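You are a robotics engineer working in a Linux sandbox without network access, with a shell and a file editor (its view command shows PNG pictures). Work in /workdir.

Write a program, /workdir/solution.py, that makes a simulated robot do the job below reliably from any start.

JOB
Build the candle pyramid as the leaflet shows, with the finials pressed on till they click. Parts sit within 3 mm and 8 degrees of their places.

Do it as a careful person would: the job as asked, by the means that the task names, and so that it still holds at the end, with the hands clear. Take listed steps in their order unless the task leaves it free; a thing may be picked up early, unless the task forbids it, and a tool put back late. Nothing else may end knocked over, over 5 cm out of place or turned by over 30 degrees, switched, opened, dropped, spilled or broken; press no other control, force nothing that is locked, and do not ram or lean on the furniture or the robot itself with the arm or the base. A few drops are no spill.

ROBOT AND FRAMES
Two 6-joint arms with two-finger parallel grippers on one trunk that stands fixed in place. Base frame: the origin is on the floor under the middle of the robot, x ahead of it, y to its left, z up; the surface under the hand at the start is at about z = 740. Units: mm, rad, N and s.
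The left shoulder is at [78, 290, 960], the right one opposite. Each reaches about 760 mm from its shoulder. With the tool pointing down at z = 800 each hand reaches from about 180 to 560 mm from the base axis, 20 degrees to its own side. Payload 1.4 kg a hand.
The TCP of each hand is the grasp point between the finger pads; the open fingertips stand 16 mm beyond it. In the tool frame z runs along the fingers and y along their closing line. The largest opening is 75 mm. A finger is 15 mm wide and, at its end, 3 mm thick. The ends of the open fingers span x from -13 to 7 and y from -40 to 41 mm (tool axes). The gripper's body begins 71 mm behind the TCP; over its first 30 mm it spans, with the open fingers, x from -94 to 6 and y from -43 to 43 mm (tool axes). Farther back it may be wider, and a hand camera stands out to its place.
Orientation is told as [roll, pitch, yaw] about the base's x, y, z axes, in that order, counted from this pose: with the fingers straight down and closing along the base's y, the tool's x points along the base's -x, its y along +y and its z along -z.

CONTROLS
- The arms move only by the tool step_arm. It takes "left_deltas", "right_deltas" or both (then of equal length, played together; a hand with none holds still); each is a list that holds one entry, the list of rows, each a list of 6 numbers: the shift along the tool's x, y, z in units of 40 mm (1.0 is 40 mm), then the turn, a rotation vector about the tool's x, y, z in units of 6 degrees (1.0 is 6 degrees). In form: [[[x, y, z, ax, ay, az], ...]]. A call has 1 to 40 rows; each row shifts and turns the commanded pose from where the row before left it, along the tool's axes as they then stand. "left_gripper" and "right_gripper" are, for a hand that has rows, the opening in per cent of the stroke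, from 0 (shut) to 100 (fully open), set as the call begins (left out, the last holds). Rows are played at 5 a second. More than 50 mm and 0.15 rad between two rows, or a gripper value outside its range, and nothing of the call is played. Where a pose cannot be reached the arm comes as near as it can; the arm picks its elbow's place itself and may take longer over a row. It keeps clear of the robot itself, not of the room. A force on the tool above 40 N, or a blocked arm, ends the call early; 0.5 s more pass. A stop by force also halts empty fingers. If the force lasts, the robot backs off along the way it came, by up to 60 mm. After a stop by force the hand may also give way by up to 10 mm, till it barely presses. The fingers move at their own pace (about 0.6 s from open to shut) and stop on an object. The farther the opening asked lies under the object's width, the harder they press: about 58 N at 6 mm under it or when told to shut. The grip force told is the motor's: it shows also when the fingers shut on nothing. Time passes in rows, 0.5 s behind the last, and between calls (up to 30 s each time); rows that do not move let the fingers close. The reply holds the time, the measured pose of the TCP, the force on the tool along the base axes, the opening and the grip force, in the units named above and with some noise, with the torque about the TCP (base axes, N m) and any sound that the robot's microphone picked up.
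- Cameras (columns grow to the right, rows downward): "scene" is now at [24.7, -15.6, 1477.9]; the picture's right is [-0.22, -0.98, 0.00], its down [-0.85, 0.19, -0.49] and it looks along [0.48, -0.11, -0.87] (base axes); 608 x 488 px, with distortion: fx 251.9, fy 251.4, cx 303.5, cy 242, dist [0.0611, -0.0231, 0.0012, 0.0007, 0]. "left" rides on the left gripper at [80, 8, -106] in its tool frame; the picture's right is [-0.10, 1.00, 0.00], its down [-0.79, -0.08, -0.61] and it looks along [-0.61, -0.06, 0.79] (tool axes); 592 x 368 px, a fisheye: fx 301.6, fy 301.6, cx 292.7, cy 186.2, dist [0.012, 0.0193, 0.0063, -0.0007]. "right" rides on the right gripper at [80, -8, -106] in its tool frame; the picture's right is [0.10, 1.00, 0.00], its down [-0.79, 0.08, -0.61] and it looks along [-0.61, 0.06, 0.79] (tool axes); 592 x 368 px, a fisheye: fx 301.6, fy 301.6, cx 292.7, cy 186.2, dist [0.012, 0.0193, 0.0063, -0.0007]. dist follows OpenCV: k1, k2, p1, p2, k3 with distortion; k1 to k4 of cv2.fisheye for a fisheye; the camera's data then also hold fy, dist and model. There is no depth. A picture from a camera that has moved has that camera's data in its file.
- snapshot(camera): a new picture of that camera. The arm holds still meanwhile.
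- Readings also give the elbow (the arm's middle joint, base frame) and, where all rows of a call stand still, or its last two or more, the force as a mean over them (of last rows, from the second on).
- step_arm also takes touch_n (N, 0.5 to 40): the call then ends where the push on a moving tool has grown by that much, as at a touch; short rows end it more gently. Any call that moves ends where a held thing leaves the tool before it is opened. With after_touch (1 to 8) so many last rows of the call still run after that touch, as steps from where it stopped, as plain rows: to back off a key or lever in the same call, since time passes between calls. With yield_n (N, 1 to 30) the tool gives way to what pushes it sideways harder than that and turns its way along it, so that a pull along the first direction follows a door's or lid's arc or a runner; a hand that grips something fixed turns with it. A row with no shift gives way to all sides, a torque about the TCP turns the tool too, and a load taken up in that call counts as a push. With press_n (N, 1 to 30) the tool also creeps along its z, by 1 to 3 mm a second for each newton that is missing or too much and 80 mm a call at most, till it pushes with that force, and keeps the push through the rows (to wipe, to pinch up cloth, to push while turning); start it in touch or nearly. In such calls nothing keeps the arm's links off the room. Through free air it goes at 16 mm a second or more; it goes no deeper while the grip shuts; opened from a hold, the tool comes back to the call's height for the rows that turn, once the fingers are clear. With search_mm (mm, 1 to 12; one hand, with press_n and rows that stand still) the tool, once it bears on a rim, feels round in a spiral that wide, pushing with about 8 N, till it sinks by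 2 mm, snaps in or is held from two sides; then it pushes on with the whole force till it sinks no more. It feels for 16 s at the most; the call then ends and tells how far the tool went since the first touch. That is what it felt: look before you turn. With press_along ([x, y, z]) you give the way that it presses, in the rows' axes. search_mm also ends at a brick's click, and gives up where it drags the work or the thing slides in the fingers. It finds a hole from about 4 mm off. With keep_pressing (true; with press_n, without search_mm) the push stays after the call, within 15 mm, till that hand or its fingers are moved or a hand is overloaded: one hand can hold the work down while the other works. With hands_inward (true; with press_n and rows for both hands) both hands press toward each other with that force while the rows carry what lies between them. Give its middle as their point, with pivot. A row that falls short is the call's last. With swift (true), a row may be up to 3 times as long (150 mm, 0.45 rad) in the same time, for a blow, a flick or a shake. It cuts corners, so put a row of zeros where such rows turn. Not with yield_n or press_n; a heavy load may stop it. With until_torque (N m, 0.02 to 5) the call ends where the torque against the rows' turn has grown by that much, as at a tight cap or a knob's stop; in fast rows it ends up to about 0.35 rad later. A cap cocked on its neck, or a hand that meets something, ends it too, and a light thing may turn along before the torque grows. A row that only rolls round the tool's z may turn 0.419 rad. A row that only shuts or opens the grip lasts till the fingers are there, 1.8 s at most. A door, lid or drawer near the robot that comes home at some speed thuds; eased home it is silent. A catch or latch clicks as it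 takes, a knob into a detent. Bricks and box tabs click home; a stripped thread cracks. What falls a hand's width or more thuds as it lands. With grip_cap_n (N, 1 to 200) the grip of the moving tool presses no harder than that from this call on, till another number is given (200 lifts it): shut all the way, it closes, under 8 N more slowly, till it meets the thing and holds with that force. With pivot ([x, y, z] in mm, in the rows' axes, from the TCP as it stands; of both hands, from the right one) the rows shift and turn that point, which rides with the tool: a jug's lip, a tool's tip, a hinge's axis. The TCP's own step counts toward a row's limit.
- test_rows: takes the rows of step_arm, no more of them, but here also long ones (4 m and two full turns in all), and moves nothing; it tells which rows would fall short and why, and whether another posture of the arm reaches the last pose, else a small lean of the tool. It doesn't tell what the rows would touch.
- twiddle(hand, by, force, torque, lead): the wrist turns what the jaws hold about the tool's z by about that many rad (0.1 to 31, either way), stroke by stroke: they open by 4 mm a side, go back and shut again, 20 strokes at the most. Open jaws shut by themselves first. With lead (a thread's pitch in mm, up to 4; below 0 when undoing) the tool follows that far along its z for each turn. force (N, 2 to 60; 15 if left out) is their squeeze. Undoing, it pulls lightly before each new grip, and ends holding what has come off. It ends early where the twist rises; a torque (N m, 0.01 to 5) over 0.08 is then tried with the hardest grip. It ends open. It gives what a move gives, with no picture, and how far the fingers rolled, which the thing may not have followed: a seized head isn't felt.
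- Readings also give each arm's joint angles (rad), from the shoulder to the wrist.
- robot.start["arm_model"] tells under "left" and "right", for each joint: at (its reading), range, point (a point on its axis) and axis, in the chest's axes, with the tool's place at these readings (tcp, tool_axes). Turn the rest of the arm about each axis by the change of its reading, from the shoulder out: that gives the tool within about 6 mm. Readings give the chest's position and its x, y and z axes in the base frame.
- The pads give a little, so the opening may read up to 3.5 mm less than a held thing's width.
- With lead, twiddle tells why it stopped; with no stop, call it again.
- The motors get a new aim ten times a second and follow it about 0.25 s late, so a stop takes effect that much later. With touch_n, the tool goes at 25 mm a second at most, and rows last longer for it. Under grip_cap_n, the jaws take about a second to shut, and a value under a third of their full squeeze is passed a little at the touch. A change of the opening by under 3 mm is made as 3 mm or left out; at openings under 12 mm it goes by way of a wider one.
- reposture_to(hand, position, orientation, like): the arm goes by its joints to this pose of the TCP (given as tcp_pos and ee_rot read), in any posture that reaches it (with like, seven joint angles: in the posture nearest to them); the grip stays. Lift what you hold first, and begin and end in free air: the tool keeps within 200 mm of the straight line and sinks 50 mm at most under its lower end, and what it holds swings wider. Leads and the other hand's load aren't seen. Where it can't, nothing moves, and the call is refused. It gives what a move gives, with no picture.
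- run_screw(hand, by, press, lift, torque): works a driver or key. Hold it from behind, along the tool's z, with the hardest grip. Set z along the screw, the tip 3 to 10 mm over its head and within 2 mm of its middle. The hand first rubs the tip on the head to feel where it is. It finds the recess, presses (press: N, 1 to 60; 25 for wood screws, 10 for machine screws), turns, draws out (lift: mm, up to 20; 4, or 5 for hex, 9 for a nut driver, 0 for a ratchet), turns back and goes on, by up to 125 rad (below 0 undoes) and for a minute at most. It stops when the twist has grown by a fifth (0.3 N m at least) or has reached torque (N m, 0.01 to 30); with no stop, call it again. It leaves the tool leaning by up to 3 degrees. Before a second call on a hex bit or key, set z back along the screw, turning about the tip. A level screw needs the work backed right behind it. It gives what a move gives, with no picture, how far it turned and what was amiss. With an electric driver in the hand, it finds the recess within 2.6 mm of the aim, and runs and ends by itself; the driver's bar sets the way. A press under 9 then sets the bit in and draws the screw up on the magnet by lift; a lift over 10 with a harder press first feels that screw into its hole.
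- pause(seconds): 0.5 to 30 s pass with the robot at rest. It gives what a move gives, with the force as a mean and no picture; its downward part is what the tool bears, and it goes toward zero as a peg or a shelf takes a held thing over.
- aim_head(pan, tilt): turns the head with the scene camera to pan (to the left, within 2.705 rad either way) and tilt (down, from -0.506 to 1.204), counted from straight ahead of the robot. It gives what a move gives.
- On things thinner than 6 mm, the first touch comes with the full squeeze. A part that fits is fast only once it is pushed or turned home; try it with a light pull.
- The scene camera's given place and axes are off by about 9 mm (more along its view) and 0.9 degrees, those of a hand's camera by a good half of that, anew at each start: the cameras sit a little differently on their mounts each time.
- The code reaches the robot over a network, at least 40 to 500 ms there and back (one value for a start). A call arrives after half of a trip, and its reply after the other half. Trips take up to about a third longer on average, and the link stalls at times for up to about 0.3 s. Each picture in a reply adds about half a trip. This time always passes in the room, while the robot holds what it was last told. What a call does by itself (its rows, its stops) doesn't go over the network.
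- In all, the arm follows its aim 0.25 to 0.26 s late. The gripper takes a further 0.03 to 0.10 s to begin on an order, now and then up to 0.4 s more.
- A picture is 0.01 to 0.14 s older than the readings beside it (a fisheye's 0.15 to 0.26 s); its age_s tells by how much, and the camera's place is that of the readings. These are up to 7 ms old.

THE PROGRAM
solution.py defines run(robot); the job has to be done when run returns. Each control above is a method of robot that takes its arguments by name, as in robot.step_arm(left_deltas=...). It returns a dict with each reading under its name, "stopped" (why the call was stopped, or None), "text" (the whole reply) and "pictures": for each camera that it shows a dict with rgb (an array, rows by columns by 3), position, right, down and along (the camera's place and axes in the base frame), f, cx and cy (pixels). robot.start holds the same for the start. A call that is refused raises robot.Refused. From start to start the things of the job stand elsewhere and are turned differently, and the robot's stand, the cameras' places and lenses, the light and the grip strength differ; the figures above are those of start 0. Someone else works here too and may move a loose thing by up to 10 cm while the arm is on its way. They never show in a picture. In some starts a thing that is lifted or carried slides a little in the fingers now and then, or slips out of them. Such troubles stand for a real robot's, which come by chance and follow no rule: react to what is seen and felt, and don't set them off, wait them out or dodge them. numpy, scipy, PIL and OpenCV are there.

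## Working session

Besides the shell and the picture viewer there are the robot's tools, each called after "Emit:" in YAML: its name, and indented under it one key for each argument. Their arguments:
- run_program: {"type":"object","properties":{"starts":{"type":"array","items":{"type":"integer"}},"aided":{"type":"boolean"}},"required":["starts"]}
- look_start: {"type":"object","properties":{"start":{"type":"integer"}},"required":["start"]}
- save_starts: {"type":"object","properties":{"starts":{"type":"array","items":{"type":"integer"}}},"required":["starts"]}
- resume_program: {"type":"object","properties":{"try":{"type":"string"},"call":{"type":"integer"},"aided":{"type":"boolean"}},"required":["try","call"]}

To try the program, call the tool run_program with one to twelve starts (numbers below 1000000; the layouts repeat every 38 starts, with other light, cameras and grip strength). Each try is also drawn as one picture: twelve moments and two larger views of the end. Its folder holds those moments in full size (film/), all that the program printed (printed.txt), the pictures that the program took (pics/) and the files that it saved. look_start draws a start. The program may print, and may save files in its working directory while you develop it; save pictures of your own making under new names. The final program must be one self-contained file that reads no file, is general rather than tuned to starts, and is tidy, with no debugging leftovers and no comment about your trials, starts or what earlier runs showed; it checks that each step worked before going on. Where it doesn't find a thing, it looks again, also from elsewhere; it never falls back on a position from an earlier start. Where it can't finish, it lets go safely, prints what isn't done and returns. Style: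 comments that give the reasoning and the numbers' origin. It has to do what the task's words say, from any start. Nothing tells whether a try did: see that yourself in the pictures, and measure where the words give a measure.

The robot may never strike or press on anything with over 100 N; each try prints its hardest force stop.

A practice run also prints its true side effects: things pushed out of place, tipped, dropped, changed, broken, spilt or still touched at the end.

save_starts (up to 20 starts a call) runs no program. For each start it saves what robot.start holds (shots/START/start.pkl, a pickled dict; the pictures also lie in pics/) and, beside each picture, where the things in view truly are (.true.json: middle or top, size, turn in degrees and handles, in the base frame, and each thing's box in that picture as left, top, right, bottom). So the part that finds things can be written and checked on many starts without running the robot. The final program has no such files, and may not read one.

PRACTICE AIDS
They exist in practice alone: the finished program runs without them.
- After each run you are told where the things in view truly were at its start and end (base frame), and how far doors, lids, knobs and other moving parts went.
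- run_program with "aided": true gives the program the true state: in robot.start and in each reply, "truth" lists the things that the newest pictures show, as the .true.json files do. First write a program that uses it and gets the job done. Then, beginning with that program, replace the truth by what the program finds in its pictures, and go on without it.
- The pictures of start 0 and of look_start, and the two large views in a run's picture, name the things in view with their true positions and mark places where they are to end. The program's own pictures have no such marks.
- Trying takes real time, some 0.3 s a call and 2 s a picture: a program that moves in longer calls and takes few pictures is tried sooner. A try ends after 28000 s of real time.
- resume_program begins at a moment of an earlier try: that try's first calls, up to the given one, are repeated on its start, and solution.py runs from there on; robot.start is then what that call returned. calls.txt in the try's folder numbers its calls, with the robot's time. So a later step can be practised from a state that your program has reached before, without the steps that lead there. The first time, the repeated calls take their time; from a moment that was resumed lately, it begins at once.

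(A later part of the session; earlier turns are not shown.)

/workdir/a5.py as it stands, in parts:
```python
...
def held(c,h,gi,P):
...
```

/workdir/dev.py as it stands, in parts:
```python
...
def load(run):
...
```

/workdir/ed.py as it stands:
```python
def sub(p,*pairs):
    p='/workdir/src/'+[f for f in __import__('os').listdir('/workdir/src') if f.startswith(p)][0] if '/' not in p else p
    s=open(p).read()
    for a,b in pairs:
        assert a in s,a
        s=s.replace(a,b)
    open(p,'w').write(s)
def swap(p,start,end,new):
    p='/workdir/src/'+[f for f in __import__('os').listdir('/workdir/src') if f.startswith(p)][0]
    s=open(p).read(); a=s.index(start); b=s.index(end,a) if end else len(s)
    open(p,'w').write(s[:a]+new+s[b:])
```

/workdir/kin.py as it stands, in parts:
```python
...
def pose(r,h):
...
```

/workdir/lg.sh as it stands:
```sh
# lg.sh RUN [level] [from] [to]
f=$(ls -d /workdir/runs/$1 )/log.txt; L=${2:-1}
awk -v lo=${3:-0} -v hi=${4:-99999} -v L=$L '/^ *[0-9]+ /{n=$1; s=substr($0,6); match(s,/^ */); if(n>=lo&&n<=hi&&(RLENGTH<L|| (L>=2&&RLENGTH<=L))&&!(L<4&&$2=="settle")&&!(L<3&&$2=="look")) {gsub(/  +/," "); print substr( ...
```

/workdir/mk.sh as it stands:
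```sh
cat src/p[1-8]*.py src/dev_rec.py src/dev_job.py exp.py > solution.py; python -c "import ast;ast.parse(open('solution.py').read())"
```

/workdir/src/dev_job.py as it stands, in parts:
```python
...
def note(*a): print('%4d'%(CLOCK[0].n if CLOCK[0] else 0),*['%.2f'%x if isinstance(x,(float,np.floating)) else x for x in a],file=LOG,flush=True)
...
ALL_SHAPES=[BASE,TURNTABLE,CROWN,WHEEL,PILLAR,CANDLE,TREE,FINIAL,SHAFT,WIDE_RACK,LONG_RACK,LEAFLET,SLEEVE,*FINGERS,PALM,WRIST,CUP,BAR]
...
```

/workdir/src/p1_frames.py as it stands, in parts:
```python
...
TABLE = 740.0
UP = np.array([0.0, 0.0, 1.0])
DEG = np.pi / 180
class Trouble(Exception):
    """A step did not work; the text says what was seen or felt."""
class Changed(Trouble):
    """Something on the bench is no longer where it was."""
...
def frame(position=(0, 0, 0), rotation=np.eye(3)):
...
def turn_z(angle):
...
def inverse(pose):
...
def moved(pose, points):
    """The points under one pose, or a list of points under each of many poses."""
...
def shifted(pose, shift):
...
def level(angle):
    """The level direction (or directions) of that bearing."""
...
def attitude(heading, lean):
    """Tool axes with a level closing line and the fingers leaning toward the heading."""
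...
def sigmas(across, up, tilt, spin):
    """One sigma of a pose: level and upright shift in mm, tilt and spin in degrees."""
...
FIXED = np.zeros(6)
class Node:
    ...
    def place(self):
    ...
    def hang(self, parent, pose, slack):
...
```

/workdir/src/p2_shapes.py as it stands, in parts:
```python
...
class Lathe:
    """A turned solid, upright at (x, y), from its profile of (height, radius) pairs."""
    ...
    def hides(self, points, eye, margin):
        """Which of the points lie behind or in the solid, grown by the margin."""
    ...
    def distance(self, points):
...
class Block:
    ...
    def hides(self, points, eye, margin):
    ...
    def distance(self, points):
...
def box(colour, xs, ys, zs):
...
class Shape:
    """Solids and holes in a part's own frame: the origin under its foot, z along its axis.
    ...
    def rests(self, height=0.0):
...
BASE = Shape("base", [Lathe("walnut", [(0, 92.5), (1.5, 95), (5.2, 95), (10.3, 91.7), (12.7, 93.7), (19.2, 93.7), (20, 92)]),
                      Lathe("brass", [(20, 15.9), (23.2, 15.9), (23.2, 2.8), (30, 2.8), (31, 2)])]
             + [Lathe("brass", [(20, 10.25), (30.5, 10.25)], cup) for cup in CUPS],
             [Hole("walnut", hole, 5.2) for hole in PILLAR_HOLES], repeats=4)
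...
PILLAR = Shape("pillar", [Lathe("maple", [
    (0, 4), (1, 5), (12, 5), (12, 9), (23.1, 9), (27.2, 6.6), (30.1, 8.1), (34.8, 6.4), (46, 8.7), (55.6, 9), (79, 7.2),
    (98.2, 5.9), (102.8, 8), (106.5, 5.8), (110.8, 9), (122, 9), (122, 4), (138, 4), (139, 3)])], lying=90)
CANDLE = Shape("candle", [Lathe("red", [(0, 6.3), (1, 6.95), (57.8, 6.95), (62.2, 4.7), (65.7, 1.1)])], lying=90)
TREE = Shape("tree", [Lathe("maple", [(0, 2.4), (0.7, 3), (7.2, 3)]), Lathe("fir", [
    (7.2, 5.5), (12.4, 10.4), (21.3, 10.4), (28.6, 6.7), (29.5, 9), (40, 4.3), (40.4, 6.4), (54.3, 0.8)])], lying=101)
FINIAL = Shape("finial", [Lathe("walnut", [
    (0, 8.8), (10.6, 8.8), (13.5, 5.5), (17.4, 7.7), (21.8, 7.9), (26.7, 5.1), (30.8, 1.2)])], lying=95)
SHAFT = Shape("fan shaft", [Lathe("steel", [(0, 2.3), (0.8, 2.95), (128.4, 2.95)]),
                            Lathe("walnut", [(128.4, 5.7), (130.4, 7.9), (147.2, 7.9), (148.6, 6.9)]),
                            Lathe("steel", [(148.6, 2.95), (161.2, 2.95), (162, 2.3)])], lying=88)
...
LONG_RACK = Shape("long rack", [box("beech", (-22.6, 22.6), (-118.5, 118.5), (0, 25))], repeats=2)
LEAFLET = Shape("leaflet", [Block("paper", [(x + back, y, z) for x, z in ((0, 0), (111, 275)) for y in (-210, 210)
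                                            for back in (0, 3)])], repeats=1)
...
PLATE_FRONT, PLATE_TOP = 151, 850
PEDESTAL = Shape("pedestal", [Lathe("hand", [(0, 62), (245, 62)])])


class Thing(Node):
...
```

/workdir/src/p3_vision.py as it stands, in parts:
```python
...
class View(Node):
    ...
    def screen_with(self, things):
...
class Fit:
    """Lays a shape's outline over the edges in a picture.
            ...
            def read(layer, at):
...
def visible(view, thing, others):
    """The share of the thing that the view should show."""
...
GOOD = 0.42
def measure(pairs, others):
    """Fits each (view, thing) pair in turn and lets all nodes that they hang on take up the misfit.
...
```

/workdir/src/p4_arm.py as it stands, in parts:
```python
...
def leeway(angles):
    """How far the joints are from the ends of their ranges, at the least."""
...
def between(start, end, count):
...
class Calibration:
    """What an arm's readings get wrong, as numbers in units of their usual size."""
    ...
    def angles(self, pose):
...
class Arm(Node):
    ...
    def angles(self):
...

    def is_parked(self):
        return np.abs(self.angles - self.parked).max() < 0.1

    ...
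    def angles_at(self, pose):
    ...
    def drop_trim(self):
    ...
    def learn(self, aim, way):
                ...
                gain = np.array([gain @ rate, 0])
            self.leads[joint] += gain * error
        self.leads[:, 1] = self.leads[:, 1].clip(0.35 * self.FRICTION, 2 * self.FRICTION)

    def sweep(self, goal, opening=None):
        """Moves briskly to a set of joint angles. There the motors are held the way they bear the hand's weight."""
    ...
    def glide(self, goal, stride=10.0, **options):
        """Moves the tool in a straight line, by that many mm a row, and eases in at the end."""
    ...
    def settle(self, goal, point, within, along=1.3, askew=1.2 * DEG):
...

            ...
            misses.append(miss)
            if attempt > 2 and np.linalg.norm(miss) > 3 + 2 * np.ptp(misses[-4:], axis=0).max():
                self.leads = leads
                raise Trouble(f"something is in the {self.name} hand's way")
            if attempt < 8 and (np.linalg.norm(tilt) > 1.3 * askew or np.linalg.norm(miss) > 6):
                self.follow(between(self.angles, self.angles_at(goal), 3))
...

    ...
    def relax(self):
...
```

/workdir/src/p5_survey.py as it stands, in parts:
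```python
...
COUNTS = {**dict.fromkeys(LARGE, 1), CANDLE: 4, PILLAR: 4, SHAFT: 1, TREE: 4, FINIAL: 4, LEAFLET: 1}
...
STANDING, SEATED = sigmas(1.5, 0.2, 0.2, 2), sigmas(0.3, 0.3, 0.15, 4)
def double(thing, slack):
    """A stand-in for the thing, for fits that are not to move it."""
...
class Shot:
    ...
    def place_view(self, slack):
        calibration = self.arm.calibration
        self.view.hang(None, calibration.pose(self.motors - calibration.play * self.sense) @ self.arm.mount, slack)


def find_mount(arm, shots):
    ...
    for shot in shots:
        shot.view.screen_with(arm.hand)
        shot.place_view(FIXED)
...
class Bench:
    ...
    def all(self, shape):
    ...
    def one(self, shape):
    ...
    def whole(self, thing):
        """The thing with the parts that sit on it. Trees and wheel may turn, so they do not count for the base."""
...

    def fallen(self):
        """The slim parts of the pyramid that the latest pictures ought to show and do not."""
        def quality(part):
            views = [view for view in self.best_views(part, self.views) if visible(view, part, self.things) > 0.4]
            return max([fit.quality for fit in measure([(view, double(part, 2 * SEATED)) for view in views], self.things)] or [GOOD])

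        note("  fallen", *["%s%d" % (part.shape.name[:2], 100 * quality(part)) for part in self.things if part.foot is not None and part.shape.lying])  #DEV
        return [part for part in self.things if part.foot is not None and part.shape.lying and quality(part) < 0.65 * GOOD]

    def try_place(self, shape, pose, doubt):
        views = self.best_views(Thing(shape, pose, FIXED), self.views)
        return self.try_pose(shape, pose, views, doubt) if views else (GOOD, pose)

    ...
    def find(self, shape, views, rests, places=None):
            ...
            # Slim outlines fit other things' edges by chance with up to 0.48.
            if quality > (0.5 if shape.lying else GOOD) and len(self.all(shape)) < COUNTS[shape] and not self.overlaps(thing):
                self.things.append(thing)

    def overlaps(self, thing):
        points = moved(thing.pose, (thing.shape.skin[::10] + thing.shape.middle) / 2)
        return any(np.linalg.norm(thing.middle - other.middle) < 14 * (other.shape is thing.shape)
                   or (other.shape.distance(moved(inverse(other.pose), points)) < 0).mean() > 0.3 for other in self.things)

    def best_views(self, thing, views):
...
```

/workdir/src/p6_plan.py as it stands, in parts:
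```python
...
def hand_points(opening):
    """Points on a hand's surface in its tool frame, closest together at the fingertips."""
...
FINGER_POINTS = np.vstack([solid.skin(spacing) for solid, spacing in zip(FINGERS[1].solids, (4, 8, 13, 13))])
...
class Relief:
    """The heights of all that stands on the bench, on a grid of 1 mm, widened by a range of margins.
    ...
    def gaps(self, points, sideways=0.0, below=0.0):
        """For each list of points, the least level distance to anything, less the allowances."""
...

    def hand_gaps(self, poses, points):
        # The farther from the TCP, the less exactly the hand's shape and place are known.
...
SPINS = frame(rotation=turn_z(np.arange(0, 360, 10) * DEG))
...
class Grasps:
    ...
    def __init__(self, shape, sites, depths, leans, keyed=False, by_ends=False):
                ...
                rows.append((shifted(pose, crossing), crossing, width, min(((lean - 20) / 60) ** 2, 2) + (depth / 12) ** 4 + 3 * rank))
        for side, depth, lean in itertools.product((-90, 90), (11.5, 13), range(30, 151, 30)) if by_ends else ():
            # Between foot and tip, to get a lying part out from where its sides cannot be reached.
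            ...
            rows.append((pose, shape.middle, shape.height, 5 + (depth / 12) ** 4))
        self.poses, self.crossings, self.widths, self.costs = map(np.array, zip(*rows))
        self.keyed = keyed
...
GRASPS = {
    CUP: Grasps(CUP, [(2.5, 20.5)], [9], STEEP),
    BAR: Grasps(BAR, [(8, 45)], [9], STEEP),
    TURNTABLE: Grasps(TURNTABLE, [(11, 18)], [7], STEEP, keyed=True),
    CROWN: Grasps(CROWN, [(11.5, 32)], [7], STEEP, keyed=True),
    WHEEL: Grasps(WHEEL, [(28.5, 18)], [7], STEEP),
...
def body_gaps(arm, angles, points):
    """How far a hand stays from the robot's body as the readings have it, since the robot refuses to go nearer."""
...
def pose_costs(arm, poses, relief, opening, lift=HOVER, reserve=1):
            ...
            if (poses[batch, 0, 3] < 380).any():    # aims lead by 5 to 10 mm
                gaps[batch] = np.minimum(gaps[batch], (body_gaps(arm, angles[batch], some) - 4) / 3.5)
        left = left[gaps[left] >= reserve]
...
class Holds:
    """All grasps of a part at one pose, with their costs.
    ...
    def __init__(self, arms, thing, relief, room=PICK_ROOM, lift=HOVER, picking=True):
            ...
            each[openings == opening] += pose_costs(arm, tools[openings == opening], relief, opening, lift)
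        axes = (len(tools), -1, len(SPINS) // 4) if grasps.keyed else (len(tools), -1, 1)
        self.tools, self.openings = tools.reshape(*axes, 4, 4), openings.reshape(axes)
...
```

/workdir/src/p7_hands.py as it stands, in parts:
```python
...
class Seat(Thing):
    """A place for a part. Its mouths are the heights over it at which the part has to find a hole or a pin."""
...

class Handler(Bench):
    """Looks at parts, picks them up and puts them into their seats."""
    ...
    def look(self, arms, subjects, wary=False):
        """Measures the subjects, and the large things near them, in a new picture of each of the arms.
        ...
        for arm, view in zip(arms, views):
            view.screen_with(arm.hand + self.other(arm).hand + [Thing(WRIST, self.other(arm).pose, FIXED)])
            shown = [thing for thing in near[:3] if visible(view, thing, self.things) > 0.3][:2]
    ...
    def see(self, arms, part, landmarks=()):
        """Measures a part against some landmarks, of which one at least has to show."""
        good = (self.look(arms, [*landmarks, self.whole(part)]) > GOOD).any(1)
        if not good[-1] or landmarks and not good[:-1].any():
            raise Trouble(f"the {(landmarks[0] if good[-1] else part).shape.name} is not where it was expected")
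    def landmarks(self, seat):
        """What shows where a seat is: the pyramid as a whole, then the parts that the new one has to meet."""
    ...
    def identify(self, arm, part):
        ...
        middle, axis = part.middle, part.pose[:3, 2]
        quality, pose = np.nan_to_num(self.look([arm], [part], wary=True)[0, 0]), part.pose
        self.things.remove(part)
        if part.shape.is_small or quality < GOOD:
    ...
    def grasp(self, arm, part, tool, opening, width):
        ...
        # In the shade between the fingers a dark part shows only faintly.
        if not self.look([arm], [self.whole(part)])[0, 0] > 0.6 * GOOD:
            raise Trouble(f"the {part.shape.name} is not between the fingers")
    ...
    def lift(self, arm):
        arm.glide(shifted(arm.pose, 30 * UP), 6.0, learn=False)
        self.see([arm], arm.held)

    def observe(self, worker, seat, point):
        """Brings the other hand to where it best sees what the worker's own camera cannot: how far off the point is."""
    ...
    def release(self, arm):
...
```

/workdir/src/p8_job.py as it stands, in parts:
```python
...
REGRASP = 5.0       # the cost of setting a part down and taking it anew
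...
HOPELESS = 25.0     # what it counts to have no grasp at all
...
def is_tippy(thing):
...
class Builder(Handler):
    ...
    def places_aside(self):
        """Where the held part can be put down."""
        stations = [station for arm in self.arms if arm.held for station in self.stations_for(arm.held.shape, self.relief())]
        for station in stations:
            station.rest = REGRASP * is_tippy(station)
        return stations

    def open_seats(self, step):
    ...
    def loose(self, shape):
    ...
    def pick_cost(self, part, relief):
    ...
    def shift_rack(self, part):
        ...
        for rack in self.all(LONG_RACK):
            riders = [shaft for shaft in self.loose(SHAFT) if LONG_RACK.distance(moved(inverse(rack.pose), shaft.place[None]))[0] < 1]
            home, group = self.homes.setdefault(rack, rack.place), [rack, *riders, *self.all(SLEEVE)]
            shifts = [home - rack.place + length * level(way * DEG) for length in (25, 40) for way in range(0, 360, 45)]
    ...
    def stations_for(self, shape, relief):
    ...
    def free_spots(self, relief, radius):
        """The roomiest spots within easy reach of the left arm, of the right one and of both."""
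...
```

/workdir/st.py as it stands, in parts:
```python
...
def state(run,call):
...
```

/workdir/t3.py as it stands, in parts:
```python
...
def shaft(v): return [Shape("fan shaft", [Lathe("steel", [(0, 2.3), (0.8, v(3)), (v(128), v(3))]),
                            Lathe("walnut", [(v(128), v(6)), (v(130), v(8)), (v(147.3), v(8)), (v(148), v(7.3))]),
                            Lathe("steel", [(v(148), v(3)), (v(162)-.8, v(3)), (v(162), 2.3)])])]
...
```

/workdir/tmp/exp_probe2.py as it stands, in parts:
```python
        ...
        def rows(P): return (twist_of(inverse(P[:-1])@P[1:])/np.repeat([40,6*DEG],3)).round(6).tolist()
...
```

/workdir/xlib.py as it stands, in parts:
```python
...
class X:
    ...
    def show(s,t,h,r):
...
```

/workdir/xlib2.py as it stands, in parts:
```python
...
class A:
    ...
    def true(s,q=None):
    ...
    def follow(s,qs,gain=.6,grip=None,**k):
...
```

```bash
cd /workdir && cp -r src tmp/src_bak4 && cat > tmp/e48.py <<'E'
import sys; sys.path.insert(0,'/workdir')
from ed import *
sub('p2',('''PEDESTAL = Shape("pedestal", [Lathe("hand", [(0, 62), (245, 62)])])
''','''PEDESTAL = Shape("pedestal", [Lathe("hand", [(0, 62), (245, 62)])])
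PLATE = Shape("piece of plate", [box("hand", (0, PLATE_FRONT + 6), (-50, 50), (0, PLATE_TOP + 6 - TABLE))])
'''))
sub('p4',('''    def is_parked(self):''','''    def screens(self):
        """What of the robot may be in this hand's pictures: the hand, and the body as seen from the arm's root."""
        middle = self.calibration.root + [-60, -300 * self.side, TABLE - 960]
        return (self.hand + [Thing(PEDESTAL, frame(middle + [60, y, 0]), FIXED) for y in (-300, 300)]
                + [Thing(PLATE, frame(middle + [0, y, 0]), FIXED) for y in range(-300, 301, 100)])

    def is_parked(self):'''),
('''            self.leads[joint] += gain * error
''','''            self.leads[joint] += gain * error
            if abs(error) > 2.5 * spread:   # if that comes again, it is learnt faster
                self.doubt[joint] += np.diag([0.002, 0.003]) ** 2
'''),
('''            if attempt > 2 and np.linalg.norm(miss) > 3 + 2 * np.ptp(misses[-4:], axis=0).max():
                self.leads = leads
                raise Trouble(f"something is in the {self.name} hand's way")
''','''            if attempt > 2 and miss[2] < -1.5 and np.linalg.norm(miss) > 3 + 2 * np.ptp(misses[-4:], axis=0).max():
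                # It rests on something, and what it has learnt from that is wrong.
                self.leads = leads
                self.relax()
                break
'''))
sub('p5',('screen_with(arm.hand)','screen_with(arm.screens())'),
('''and len(self.all(shape)) < COUNTS[shape] and not self.overlaps(thing):''','''and len(self.all(shape)) < COUNTS[shape] and self.can_be(thing):'''),
('''    def overlaps(self, thing):
        points = moved(thing.pose, (thing.shape.skin[::10] + thing.shape.middle) / 2)
        return any(np.linalg.norm(thing.middle - other.middle) < 14 * (other.shape is thing.shape)
                   or (other.shape.distance(moved(inverse(other.pose), points)) < 0).mean() > 0.3 for other in self.things)
''','''    def can_be(self, thing):
        """Whether the thing rests on something and is not within another."""
        skin = moved(thing.pose, thing.shape.skin[::5])
        borne = skin[:, 2].min() < TABLE + 6
        for other in self.things:
            outer, inner = other.shape.distance(moved(inverse(other.pose), np.r_[skin, (skin + thing.middle) / 2])).reshape(2, -1)
            if (inner < 0).mean() > 0.3 or other.shape is thing.shape and np.linalg.norm(thing.middle - other.middle) < 14:
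                return False
            borne |= outer.min() < 5 and other.shape is not LEAFLET
        return borne
'''))
sub('p6',('''    def hand_gaps(self''','''    def hides(self, points, eyes):
        """For each point and eye, whether anything stands between them."""
        return self.gaps(np.linspace(points, eyes, 20, axis=-2)[..., 2:, :]) < 0

    def hand_gaps(self'''),
('''(body_gaps(arm, angles[batch], some) - 4) / 3.5)''','''(body_gaps(arm, angles[batch], some) - 10) / 3)'''),
('''        axes = (len(tools), -1, len(SPINS) // 4)''','''        for (arm, each), (height, cost) in itertools.product(zip(arms, costs), [(lift, 4), (0, 1.5)] * picking):
            # Without a view of the part, the grasp has only the survey to go by.
            free = each < np.inf
            eyes = (tools[free] @ arm.mount)[:, :3, 3] + height * UP
            each[free] += cost * relief.hides(np.broadcast_to(crossings, (*free.shape, 3))[free], eyes)
        axes = (len(tools), -1, len(SPINS) // 4)'''))
sub('p7',('view.screen_with(arm.hand + self.other','view.screen_with(arm.screens() + self.other'),
('''        """Measures a part against some landmarks, of which one at least has to show."""
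        good = (self.look(arms, [*landmarks, self.whole(part)]) > GOOD).any(1)
''','''        """Measures a part against some landmarks. One at least has to show, and the first has to fit if it does."""
        qualities = self.look(arms, [*landmarks, self.whole(part)])
        good = (qualities > GOOD).any(1)
        if landmarks and not good[0] and (qualities[0] > 0).any():
            raise Changed("the pyramid is not as it was")
'''),
('''        quality, pose = np.nan_to_num(self.look([arm], [part], wary=True)[0, 0]), part.pose
''','''        quality, pose = self.look([arm], [part], wary=True)[0, 0], part.pose
        if np.isnan(quality):
            return
'''),
('''        if not self.look([arm], [self.whole(part)])[0, 0] > 0.6 * GOOD:''','''        if self.look([arm], [self.whole(part)])[0, 0] < 0.6 * GOOD:'''),
('''        arm.glide(shifted(arm.pose, 30 * UP), 6.0, learn=False)
        self.see([arm], arm.held)
''','''        """Lifts the held part. The shaft can bind in its sleeve and take the rack along; then both are set down again."""
        part, start = arm.held, arm.angles
        sleeves = [Seat(SHAFT, rack, inverse(rack.pose) @ part.pose) for rack in self.all(LONG_RACK) if stands_in(part, rack)]
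        arm.glide(shifted(arm.pose, (56 if sleeves else 30) * UP), 6.0, learn=False)
        for sleeve in sleeves:
            self.look(self.observe(arm, sleeve, part.place), [part])
            if self.has_risen(sleeve.parent, part.pose @ inverse(sleeve.local)):
                arm.follow(between(arm.angles, start, 10), learn=False)
                part.hang(None, sleeve.pose, STANDING)
                self.release(arm)
                raise Changed("the rack has come along with the shaft")
        self.see([arm], part)

    def has_risen(self, rack, pose):
        """Whether the latest pictures show the rack rather near that pose in the air than where it stood."""
        trials = [double(rack, 3 * STANDING), double(rack, sigmas(5, 8, 4, 5))]
        trials[1].local = pose
        qualities = [max([GOOD] + [fit.quality for fit in measure([(view, trial) for view in self.views], self.things)])
                     for trial in trials]
        note("  rack", np.array(qualities), trials[0].place - rack.place, trials[1].place - rack.place)  #DEV
        return trials[np.argmax(qualities)].place[2] > TABLE + 8
'''),
('''class Handler(Bench):''','''def stands_in(part, rack):
    return part.shape is SHAFT and rack.shape.distance(moved(inverse(rack.pose), part.place[None]))[0] < 1


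class Handler(Bench):'''))
sub('p8',('''            riders = [shaft for shaft in self.loose(SHAFT) if LONG_RACK.distance(moved(inverse(rack.pose), shaft.place[None]))[0] < 1]
''','''            riders = [shaft for shaft in self.loose(SHAFT) if stands_in(shaft, rack)]
'''),
('''        """Where the held part can be put down."""
        stations = [station for arm in self.arms if arm.held for station in self.stations_for(arm.held.shape, self.relief())]
        for station in stations:
            station.rest = REGRASP * is_tippy(station)
        return stations
''','''        """Where the held part can be put down: as it would rest, or failing that, however it sits in the fingers."""
        part, relief = self.arms[0].held or self.arms[1].held, self.relief()
        stations = self.stations_for(part.shape, relief)
        for station in stations:
            station.rest = REGRASP * is_tippy(station)
        for spot, heading, lean in itertools.product(self.free_spots(relief, part.shape.reach + 10), (-45, 0, 45), (0, 30)):
            rotation = attitude(heading * DEG, lean * DEG)
            depth = -(np.r_[FINGER_POINTS, moved(part.local, part.shape.skin)] @ rotation[2]).min()
            stations.append(Seat(part.shape, None, frame(spot + (depth + 2) * UP, rotation) @ part.local))
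            stations[-1].rest = HOPELESS
        return stations
'''))
swap('p5','    def fallen(self):','    def try_place','''    def fallen(self):
        """The loosely standing parts of the pyramid that the latest pictures ought to show and do not."""
        def quality(part):
            views = [view for view in self.best_views(part, self.views) if visible(view, part, self.things) > 0.4]
            fits = measure([(view, double(part, 2 * SEATED)) for view in views], self.things)
            return max([fit.quality for fit in fits if fit.count > 2 * Fit.FEWEST] or [GOOD])

        qualities = {part: quality(part) for shape in (TREE, PILLAR, CANDLE) for part in self.all(shape) if part.foot is not None}
        note("  fallen", *["%s%d" % (part.shape.name[:2], 100 * q) for part, q in qualities.items()])  #DEV
        return [part for part in qualities if qualities[part] < 0.65 * GOOD]

''')
E
python tmp/e48.py && bash mk.sh && grep -n "screen_with" src/*; bash lg.sh 036_start8 1 | tail -12; ls runs/036_start8/state* | tail -3
```

```text
src/p3_vision.py:21:    def screen_with(self, things):
src/p5_survey.py:50:        shot.view.screen_with(arm.screens())
src/p5_survey.py:208:                shot.view.screen_with(arm.screens())
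src/p7_hands.py:102:            view.screen_with(arm.screens() + self.other(arm).hand + [Thing(WRIST, self.other(arm).pose, FIXED)])
1024 RESULT [-0.07 -0.03 0.18] 0.69
1025 CHECKPOINT finial t=2291 cpu=397 mem=336
1025 FETCH finial for [451.53 76.78 880.19] cost inf
1025 TROUBLE no part for this step can be got at
1027 FETCH finial for [451.53 76.78 880.19] cost inf
1027 TROUBLE no part for this step can be got at
1027 FETCH finial for [451.53 76.78 880.19] cost inf
1027 TROUBLE no part for this step can be got at
1058 FETCH finial for [451.79 77.16 880.09] cost inf
1058 TROUBLE no part for this step can be got at
<run_path>.Trouble: no part for this step can be got at
RuntimeError: stop
runs/036_start8/state837.pkl
runs/036_start8/state894.pkl
runs/036_start8/state965.pkl
```

```bash
cd /workdir && cat > tmp/e49.py <<'E'
import sys; sys.path.insert(0,'/workdir')
from ed import *
swap('p4','    def screens(self):','    def is_parked','''    def body(self):
        """The parts of the robot's body that hide the near bench from this hand's camera."""
        middle = self.calibration.root + [-60, -300 * self.side, TABLE - 960]
        return ([Thing(PEDESTAL, frame(middle + [60, y, 0]), FIXED) for y in (-300, 300)]
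                + [Thing(PLATE, frame(middle + [0, y, 0]), FIXED) for y in range(-300, 301, 100)])

''')
sub('p5',('screen_with(arm.screens())','screen_with(arm.hand)'),
('''@ self.arm.mount, slack)
''','''@ self.arm.mount, slack)
        self.view.screens = [screen for screen in self.view.screens if screen.parent] + self.arm.body()
'''))
sub('p7',('arm.screens() + self.other','arm.hand + arm.body() + self.other'))
E
python tmp/e49.py && bash mk.sh && cat > tmp/q.py <<'E'
exec(open('/workdir/st.py').read())
b,L=state('036_start8',1025)
f=b.loose(FINIAL)[0]; print(f.middle,f.pose[:3,2],b.one(BASE).place,b.one(LEAFLET).place,[a.calibration.root for a in b.arms])
G=GRASPS[FINIAL]
for name,rel in(('all',b.relief([f])),('none',Relief([],0*b.clutter)),('leaflet',Relief([b.one(LEAFLET)],0*b.clutter))):
    h=Holds(b.arms,f,rel); print(name,h.costs.min((1,2,3)))
for a in b.arms:
    T=h.tools.reshape(-1,4,4); q=a.angles_at(np.array([T,shifted(T,48*UP)])); sp=leeway(q-[0,0,.08,0,0,0]).min(0)
    g=Relief([],0*b.clutter).hand_gaps(T,hand_points(42)[::3])
    ok=np.flatnonzero(g>0); ok=ok[np.argsort(-sp[ok])[:5]]
    for k in ok: print(a.name,np.unravel_index(k,h.tools.shape[:3])[0],len(G.poses),sp[k],T[k][:3,2],q[0,k],T[k][2,3])
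E
python tmp/q.py; python mp.py 036_start8:100 036_start8:1025
```

```text
[677.04   3.42 748.34] [-0.02  1.   -0.09] [499.58  46.7  740.65] [765.71  23.99 740.  ] [array([ 74.2 , 304.03, 958.36]), array([  47.58, -303.4 ,  960.27])]
all [inf inf]
none [inf inf]
leaflet [inf inf]
left 70 110 -0.3323386827791371 [ 0.4  -0.66 -0.64] [-0.38  1.51  0.39  0.42  0.53  0.44] 757.3729239031182
left 97 110 -0.38000000000000006 [ 0.18 -0.08 -0.98] [-0.43  1.5   0.24  1.2   0.   -0.46] 761.3171893791888
left 85 110 -0.38000000000000006 [ 0.08  0.15 -0.99] [-0.45  1.5   0.24  1.39 -0.18 -1.52] 761.5069716767318
left 97 110 -0.38000000000000006 [-0.17 -0.09 -0.98] [-0.4   1.52  0.24  1.5   0.15 -0.4 ] 760.8674729735714
left 97 110 -0.38000000000000006 [-0.34 -0.09 -0.94] [-0.38  1.55  0.24  1.64  0.21 -0.36] 760.0653028283512
right 97 110 -0.38000000000000006 [-0.19 -0.04 -0.98] [ 0.41  1.53  0.24  1.56 -0.04  0.65] 760.8674729735714
right 97 110 -0.38000000000000006 [ 0.34 -0.08 -0.94] [0.49 1.51 0.24 1.11 0.23 0.42] 760.9510712341687
right 97 110 -0.38000000000000006 [-0.34 -0.09 -0.94] [ 0.41  1.56  0.24  1.7  -0.06  0.4 ] 760.0653028283512
right 97 110 -0.38000000000000006 [-0.17 -0.09 -0.98] [0.43 1.53 0.24 1.56 0.01 0.42] 760.8674729735714
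right 97 110 -0.38000000000000006 [ 0.   -0.09 -1.  ] [0.45 1.52 0.24 1.42 0.08 0.43] 761.289038172264
036_start8 finial [673.   5. 748.] [ 0.   1.  -0.1] inf free inf
036_start8 finial [677.   3. 748.] [-0.   1.  -0.1] inf free inf
```

View /workdir/tmp/a.png

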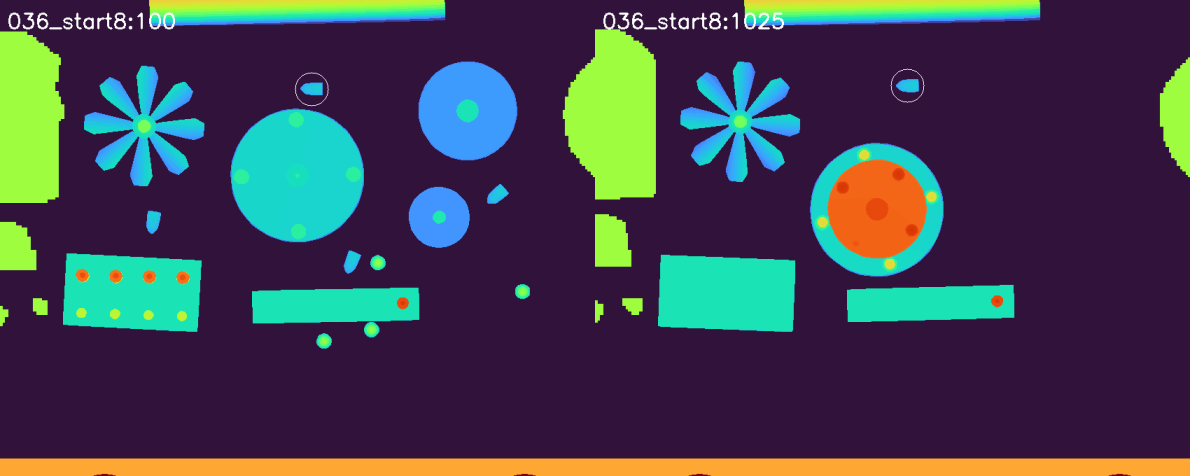

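```bash
cd /workdir && cat > tmp/e50.py <<'E'
import sys; sys.path.insert(0,'/workdir')
from ed import *
swap('p6','        for side, depth, lean in itertools.product((-90, 90)','        self.poses, self.crossings','''        for side, height, lean in itertools.product((-90, 90), (2, 3.5), range(-30, 51, 20)) if by_ends else ():
            # Between foot and tip, to get a lying part out from where its sides cannot be reached.
            pose = frame(rotation=attitude(side * DEG, lean * DEG)) @ frame([-1.3, 0, -12])
            pose = shifted(pose, (height - moved(pose, self.PAD)[:, 2].min()) * UP)
            rows.append((inverse(shape.rests()[1]) @ pose, shape.middle, shape.height, 5 + height / 2))
''')
E
python tmp/e50.py && bash mk.sh && cat > tmp/q.py <<'E'
exec(open('/workdir/st.py').read())
b,L=state('036_start8',1025)
f=b.loose(FINIAL)[0]; none=Relief([],0*b.clutter)
print(b.pick_cost(f,none),b.pick_cost(f,b.relief([f])))
a=b.arms[0]
for r in (560,600,630,650,665,675,685):
    print(r,np.array([Holds([a],Thing(FINIAL,frame(a.calibration.root*[1,1,0]+r*level(-.4)+TABLE*UP,turn_z(-.4+y*DEG))@FINIAL.rests()[1],FIXED),none).costs.min() for y in range(0,181,15)]).round(0))
for s in range(38):
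    try: T=json.load(open(glob.glob('/workdir/shots/%d/**/*scene*.true.json'%s,recursive=True)[0]))
    except Exception as e: print(s,'none'); continue
    T=T['things'] if isinstance(T,dict) else T
    for t in T:
        if 'finial' in t['name'] or 'tree' in t['name']:
            c=np.array(t['centre']); r=np.hypot(c[0]-60,abs(c[1])-300)
            if r>620 or c[0]<215: print(s,t['name'][-6:],c,round(r),t.get('turn'),t.get('tilt'),[x['centre'] for x in T if 'base' in x['name']])
E
python tmp/q.py
```

```text
11.19109249015358 inf
560 [3. 3. 3. 3. 4. 4. 4. 4. 3. 2. 2. 2. 2.]
600 [3. 3. 3. 3. 4. 4. 4. 4. 4. 3. 2. 2. 2.]
630 [3. 3. 3. 4. 5. 4. 4. 4. 5. 4. 3. 3. 2.]
650 [3. 3. 4. 6. 7. 5. 5. 5. 7. 7. 4. 4. 3.]
665 [ 4.  5.  6.  9.  9.  6.  6.  6.  9. 10.  7.  6.  5.]
675 [ 5.  6.  8. 11. 13. 10.  7. 10. 13. 15. 12.  9.  8.]
685 [ 9. 10. 13. 21. 25. 16. 14. 16. 25. inf inf inf inf]
1 d tree [683. -15. 767.] 685 None 0 [[552.0, -26.0, 755.0]]
3 d tree [ 201. -186.  767.] 181 None 0 [[445.0, -40.0, 755.0]]
5 d tree [206. 293. 767.] 146 None 0 [[445.0, 110.0, 755.0]]
6 d tree [630. -22. 767.] 634 None 0 [[495.0, -40.0, 755.0]]
10 d tree [203. 185. 767.] 184 None 0 [[445.0, 10.0, 755.0]]
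10 d tree [ 201. -294.  767.] 141 None 0 [[445.0, 10.0, 755.0]]
11 d tree [723.  39. 767.] 713 None 0 [[595.0, 10.0, 755.0]]
14 d tree [205. 217. 767.] 167 None 0 [[486.0, 48.0, 755.0]]
14 d tree [202.  14. 767.] 319 None 0 [[486.0, 48.0, 755.0]]
17 d tree [205.  18. 767.] 317 None 0 [[449.0, -31.0, 755.0]]
20 d tree [204.  47. 767.] 291 None 0 [[484.0, -53.0, 755.0]]
22 d tree [208.   7. 767.] 328 None 0 [[453.0, 124.0, 755.0]]
27 d tree [208. -12. 767.] 324 None 0 [[484.0, 12.0, 755.0]]
30 d tree [ 211. -256.  767.] 157 None 0 [[450.0, 56.0, 755.0]]
```

```bash
cd /workdir && cat mall.sh; cat mock.py | cut -c1-260; cat mock_more.py | cut -c1-200 | head -20; cat mp.py | cut -c1-250
```

```text
# mall.sh N...
cd /workdir; printf '%s\n' "$@" | xargs -P2 -I{} sh -c 'python mock2.py {} >/dev/null 2>&1'
for n in "$@"; do echo -n "== $n: "; grep "base move" tmp/m$n/log.txt | tail -1 | awk '{$1="";print}' | tr -d '\n'; grep -E "^ *[0-9]+ .*(FETCH|TROUBLE|DONE|CLEAR|station)|^[A-Za-z]*Error" tmp/m$n/log.txt | sed -E 's/^ *[0-9]+ +//; s/FETCH (..)[a-z ]*for \[[^]]*\] cost ([0-9inf]*).*/\1\2/; s/deliver station.*/S/; s/ +/ /g' | tr '\n' ' '; grep CHECKP tmp/m$n/log.txt | tail -1 | grep -o "cpu=.*"; done
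import sys,pickle,json,runpy,os
exec(open('/workdir/kin.py').read())
class M:
    class Refused(Exception): pass
    def __init__(s,n):
        s.start=pickle.load(open(f'/workdir/shots/{n}/start.pkl','rb')); s.start['truth']=json.load(open(f'/workdir/shots/{n}/pics/000_scene.true.json'))['things']
        s.r=dict(s.start); s.c={h:pose(s.r,h) for h in SIDE}; s.t=0
    def rep(s):
        r=dict(s.r); r['text']=''; r['stopped']=None; r['time_s']=s.t
        for h in SIDE: r[h+'_tcp_pos']=list(s.c[h][0]); r[h+'_ee_rot']=list(Rot.from_matrix(s.c[h][1]@R0).as_euler('xyz'))
        for h in SIDE: q=ik(h,*s.c[h],-.3); t=-SIDE[h]; r[h+"_joint angles"]=[t*q[0],q[1],0,q[2],q[3],t*q[4]+np.pi/2,t*q[5]]
        return r
    def step_arm(s,**k):
        s.t+=.6
        for h in SIDE:
            for row in k.get(h+'_deltas',[[]])[0]:
                p,R=s.c[h]; row=np.array(row); assert np.linalg.norm(row[:3])<1.25 and np.linalg.norm(row[3:])<1.43
                s.c[h]=p+R@row[:3]*40,R@Rot.from_rotvec(np.radians(row[3:]*6)).as_matrix(); s.t+=.2
        return s.rep()
    def __getattr__(s,n): return lambda **k:s.rep()
if __name__=='__main__':
    os.chdir('/workdir/tmp'); m=M(int(sys.argv[1])); G=runpy.run_path('/workdir/solution.py'); G['run'](m); print('mock ok',m.t)
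    a=G['Arm'](m,'right')
    for s in G['SURVEY']: q=G['survey_angles'](a,*s); print(q,G['leeway'](q).round(2))
    print(a.pose_at(np.array([-.7,.1,1.65,1.2,0,0]))[:3,3])
def trouble_hook(b):
    r=b.relief(); h=r.layers[0][100:900,200:1200]; im=cv2.applyColorMap(np.uint8(np.clip(np.sqrt(h.clip(0))*17,0,255)),cv2.COLORMAP_TURBO)[::-1,::-1].copy()
    for t in b.things:
        if t.parent is None and t.shape in GRASPS:
            c=Holds(b.arms,t,b.relief([t])).costs.min()
            if c>20:
                c0=Holds(b.arms,t,Relief([],b.clutter*0)).costs.min()
                note('HARD',t.shape.name,t.middle.round(),t.pose[:3,2].round(1),c,c0); cv2.circle(im,(int(500-t.middle[1]),int(900-t.middle[0])),30,(255,255,255),2)
    cv2.putText(im,N,(10,60),0,2,(255,255,255),3); cv2.imwrite('map.png',im); traceback.print_exc(file=LOG); raise RuntimeError('stop')
"""mp.py RUN:CALL ...: height maps of the last checkpoint before that call, with pick costs"""
import sys; A=sys.argv[1:]
exec(open('/workdir/st.py').read()); ims=[]
for x in A:
    run,c=x.split(':'); b,L=state(run,int(c))
    r=b.relief(); h=r.layers[0][120:800,300:1150]; im=cv2.applyColorMap(np.uint8(np.clip(np.sqrt(h.clip(0))*17,0,255)),cv2.COLORMAP_TURBO)[::-1,::-1].copy()
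    for t in b.things:
        if t.parent is None and t.shape.is_small:
            k=Holds(b.arms,t,b.relief([t])).costs.min()
            if k>8:
                print(run,t.shape.name,t.middle.round(),t.pose[:3,2].round(1),'%.1f'%k,'free %.1f'%Holds(b.arms,t,Relief([],b.clutter*0)).costs.min()); cv2.circle(im,(int(450-t.middle[1]),int(800-t.middle[0])),24,(255,255,255),1)
    cv2.putText(im,x,(10,40),0,1,(255,255,255),2); ims.append(im)
ims+=[0*ims[0]]*(len(ims)%2*(len(ims)>1)); im=np.vstack([np.hstack(ims[k:k+2]) for k in range(0,len(ims),2)])
cv2.imwrite('/workdir/tmp/a.png',cv2.resize(im,None,fx=.7,fy=.7,interpolation=cv2.INTER_AREA))
```

```bash
cd /workdir && cat mock2.py | cut -c1-240; ls runs | grep -E "start(11|49|1)$"; ls runs/*_start11/state*
```

```text
"""Runs solution.py's job on a saved survey with a friction-band arm and no vision. usage: mock2.py N"""
import os; os.environ['OMP_NUM_THREADS']='1'; os.environ['OPENBLAS_NUM_THREADS']='1'
import sys,pickle
N=sys.argv[1]; os.makedirs(f'/workdir/tmp/m{N}',exist_ok=True); os.chdir(f'/workdir/tmp/m{N}')
exec(compile(open('/workdir/solution.py').read(),'/workdir/solution.py','exec'))
rng=np.random.default_rng(0); B=[None]
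class Mock:
    pushing=False
    class Refused(Exception): pass
    def __init__(s):
        s.start=pickle.load(open(f'/workdir/shots/{int(N)%38}/start.pkl','rb')); s.t=0
        s.q={h:Arm(s,h).motors for h in('left','right')}; s.P={h:tool_pose(q) for h,q in s.q.items()}; s.o={h:75. for h in s.q}; s.w=18
    def rep(s):
        r=dict(text='',heard='snap' if s.pushing else None,stopped=None,time_s=s.t,pictures={})
        for h,f in(('left',-1),('right',1)):
            q=s.q[h]; P=tool_pose(q); r[h+'_tcp_pos']=P[:3,3]+[60,-300*f,960]; r[h+'_ee_rot']=Rotation.from_matrix(P[:3,:3]@attitude(0,0)).as_euler('xyz')
            r[h+'_joint angles']=[f*q[0],q[1],0,q[2],q[3],f*q[4]+np.pi/2,f*q[5]]; r[h+'_opening']=s.o[h]; r[h+'_wrist_force']=[0,0,0]
        return r
    def step_arm(s,**k):
        s.t+=.7; F=np.array([0.0135, 0.024, 0.018, 0.024, 0.022, 0.017])
        for h in s.q:
            e=rng.normal(size=3)*.3
            if h+'_gripper' in k: s.o[h]=k[h+'_gripper']*.75 or s.w-1.5
            for row in k.get(h+'_deltas',[[]])[0]:
                row=np.array(row); assert np.linalg.norm(row[:3])<1.25 and np.linalg.norm(row[3:])<1.43
                s.P[h]=s.P[h]@twist(row*np.repeat([40,6*DEG],3)); a=tool_angles(shifted(s.P[h],e)); s.q[h]=np.clip(s.q[h],a-F,a+F); s.t+=.2
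        return s.rep()
    def pause(s,**k): return s.rep()
    aim_head=pause
def survey(b,pan):
    d=pickle.load(open(f'/workdir/tmp/survey_{N}.pkl','rb')); b.clutter=d['clutter']; b.bare=d['bare']; b.errors=[0]; S={s.name:s for s in ALL_SHAPES}
    b.things=[Thing(S[k],p,STANDING) for k,p in d['things']]
    for a,(c,m) in zip(b.arms,d['cal']): a.calibration=Calibration(a.side,c if len(c)==22 else np.r_[c[:10],0,0,0,c[16:]]); a.mount=m; a.drop_trim(); a.sweep(a.parked)
Bench.survey=survey; Handler.look=lambda s,arms,sub,*a,**k:np.full((len(sub),len(arms)),.8); M=Mock(); _pick=Handler.grasp; Handler.identify=lambda *a:None
def pick(s,arm,part,tool,opening,width): M.w=width; _pick(s,arm,part,tool,opening,width)
Handler.grasp=pick; checkpoint=lambda b,l='':note('CHECKPOINT',l,'t=%.0f cpu=%.0f mem=%d'%(M.t,time.process_time(),__import__('resource').getrusage(0).ru_maxrss/1024)); _place=Handler.place; _rel=Handler.release; LAST=[None]
def place(s,arm,seat,spin): LAST[0]=seat.pose@spin; return _place(s,arm,seat,spin)
def release(s,arm):
    p=arm.held; _rel(s,arm)
    if p: p.local=LAST[0]

_push=Arm.push
def push(s,*a):
    M.pushing=True; _push(s,*a); M.pushing=False
Arm.push=push; Bench.fallen=lambda s:[]; Bench.take_stock=lambda s:None
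if os.path.exists('/workdir/mock_more.py'): exec(open('/workdir/mock_more.py').read())
run(M)
002_start1
004_start1
005_start1
017_start1
018_start11
033_start1
034_start1ls: cannot access 'runs/*_start11/state*': No such file or directory
```

```bash
cd /workdir && cat > tmp/q.py <<'E'
exec(open('/workdir/st.py').read())
b,L=state('036_start8',1025)
none=Relief([],0*b.clutter)
a=b.arms[0]
for r in (685,695,705,713,720,727):
    h=Holds([a],Thing(TREE,frame(a.calibration.root*[1,1,0]+r*level(-.4)+TABLE*UP)@TREE.rests()[0],FIXED),none); k=np.unravel_index(h.costs.argmin(),h.costs.shape); print(r,h.costs.min(),h.tools[k[1:]][:3,2],h.tools[k[1:]][2,3],a.angles_at(h.tools[k[1:]]))
d=pickle.load(open(f'/workdir/tmp/survey_11.pkl','rb')); b.clutter=d['clutter']; b.bare=d['bare']; S={s.name:s for s in ALL_SHAPES}
b.things=[Thing(S[k],p,STANDING) for k,p in d['things']]
for a,(c,m) in zip(b.arms,d['cal']): a.calibration=Calibration(a.side,c if len(c)==22 else np.r_[c[:10],0,0,0,c[16:]]); a.mount=m; a.drop_trim()
r=b.relief(); h=r.layers[0][120:900,300:1150]; im=cv2.applyColorMap(np.uint8(np.clip(np.sqrt(h.clip(0))*17,0,255)),cv2.COLORMAP_TURBO)[::-1,::-1].copy(); cv2.imwrite('/workdir/tmp/a.png',im)
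for t in b.things:
    if t.shape.is_small: print(t.shape.name,t.middle,t.pose[:3,2],[np.hypot(*(t.middle-a.calibration.root)[:2]).round() for a in b.arms],b.pick_cost(t,none),b.pick_cost(t,b.relief([t])))
E
python tmp/q.py
```

```text
685 3.6572722243730262 [ 0.77 -0.28 -0.57] 769.7474568827819 [-0.42  1.25  0.97 -0.1  -0.01 -0.06]
695 6.019371334668849 [ 0.81 -0.3  -0.5 ] 788.8889727457342 [-0.42  1.22  1.   -0.2  -0.02 -0.05]
705 7.65747376129012 [ 0.81 -0.3  -0.5 ] 788.8889727457342 [-0.42  1.26  0.91 -0.15 -0.02 -0.05]
713 10.79309371979772 [ 0.81 -0.3  -0.5 ] 788.8889727457342 [-0.42  1.31  0.82 -0.1  -0.02 -0.05]
720 19.25415407057634 [ 0.81 -0.3  -0.5 ] 788.8889727457342 [-0.42  1.36  0.71 -0.05 -0.02 -0.05]
727 inf [-0.5   0.    0.87] 759.0358983848622 [-0.37  2.07  0.24  3.48  0.19  0.33]
candle [382.49 300.67 776.88] [-0.  0.  1.] [np.float64(318.0), np.float64(683.0)] 0.8564509438386692 0.9563991492000643
candle [394.64 204.47 776.89] [-0.  0.  1.] [np.float64(344.0), np.float64(607.0)] 0.8576274848468733 0.9390068242312459
candle [400.61 156.67 776.87] [-0. -0.  1.] [np.float64(366.0), np.float64(572.0)] 0.8561710063476036 0.9823873149003578
candle [388.65 252.32 776.85] [-0.  0.  1.] [np.float64(328.0), np.float64(644.0)] 0.8569052792002504 0.9275759188660556Traceback (most recent call last):
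  File "/workdir/tmp/q.py", line 12, in <module>
    if t.shape.is_small: print(t.shape.name,t.middle,t.pose[:3,2],[np.hypot(*(t.middle-a.calibration.root)[:2]).round() for a in b.arms],b.pick_cost(t,none),b.pick_cost(t,b.relief([t])))
                                                                                                                                         ~~~~~~~~~~~^^^^^^^^
  File "/workdir/solution.py", line 2198, in pick_cost
    return Holds(self.arms, part, relief).costs.min()
           ~~~~~^^^^^^^^^^^^^^^^^^^^^^^^^
  File "/workdir/solution.py", line 1664, in __init__
    grasps, pose = GRASPS[thing.shape], thing.pose
                   ~~~~~~^^^^^^^^^^^^^
KeyError: <__main__.Shape object at 0x7f59e646aa90>
```

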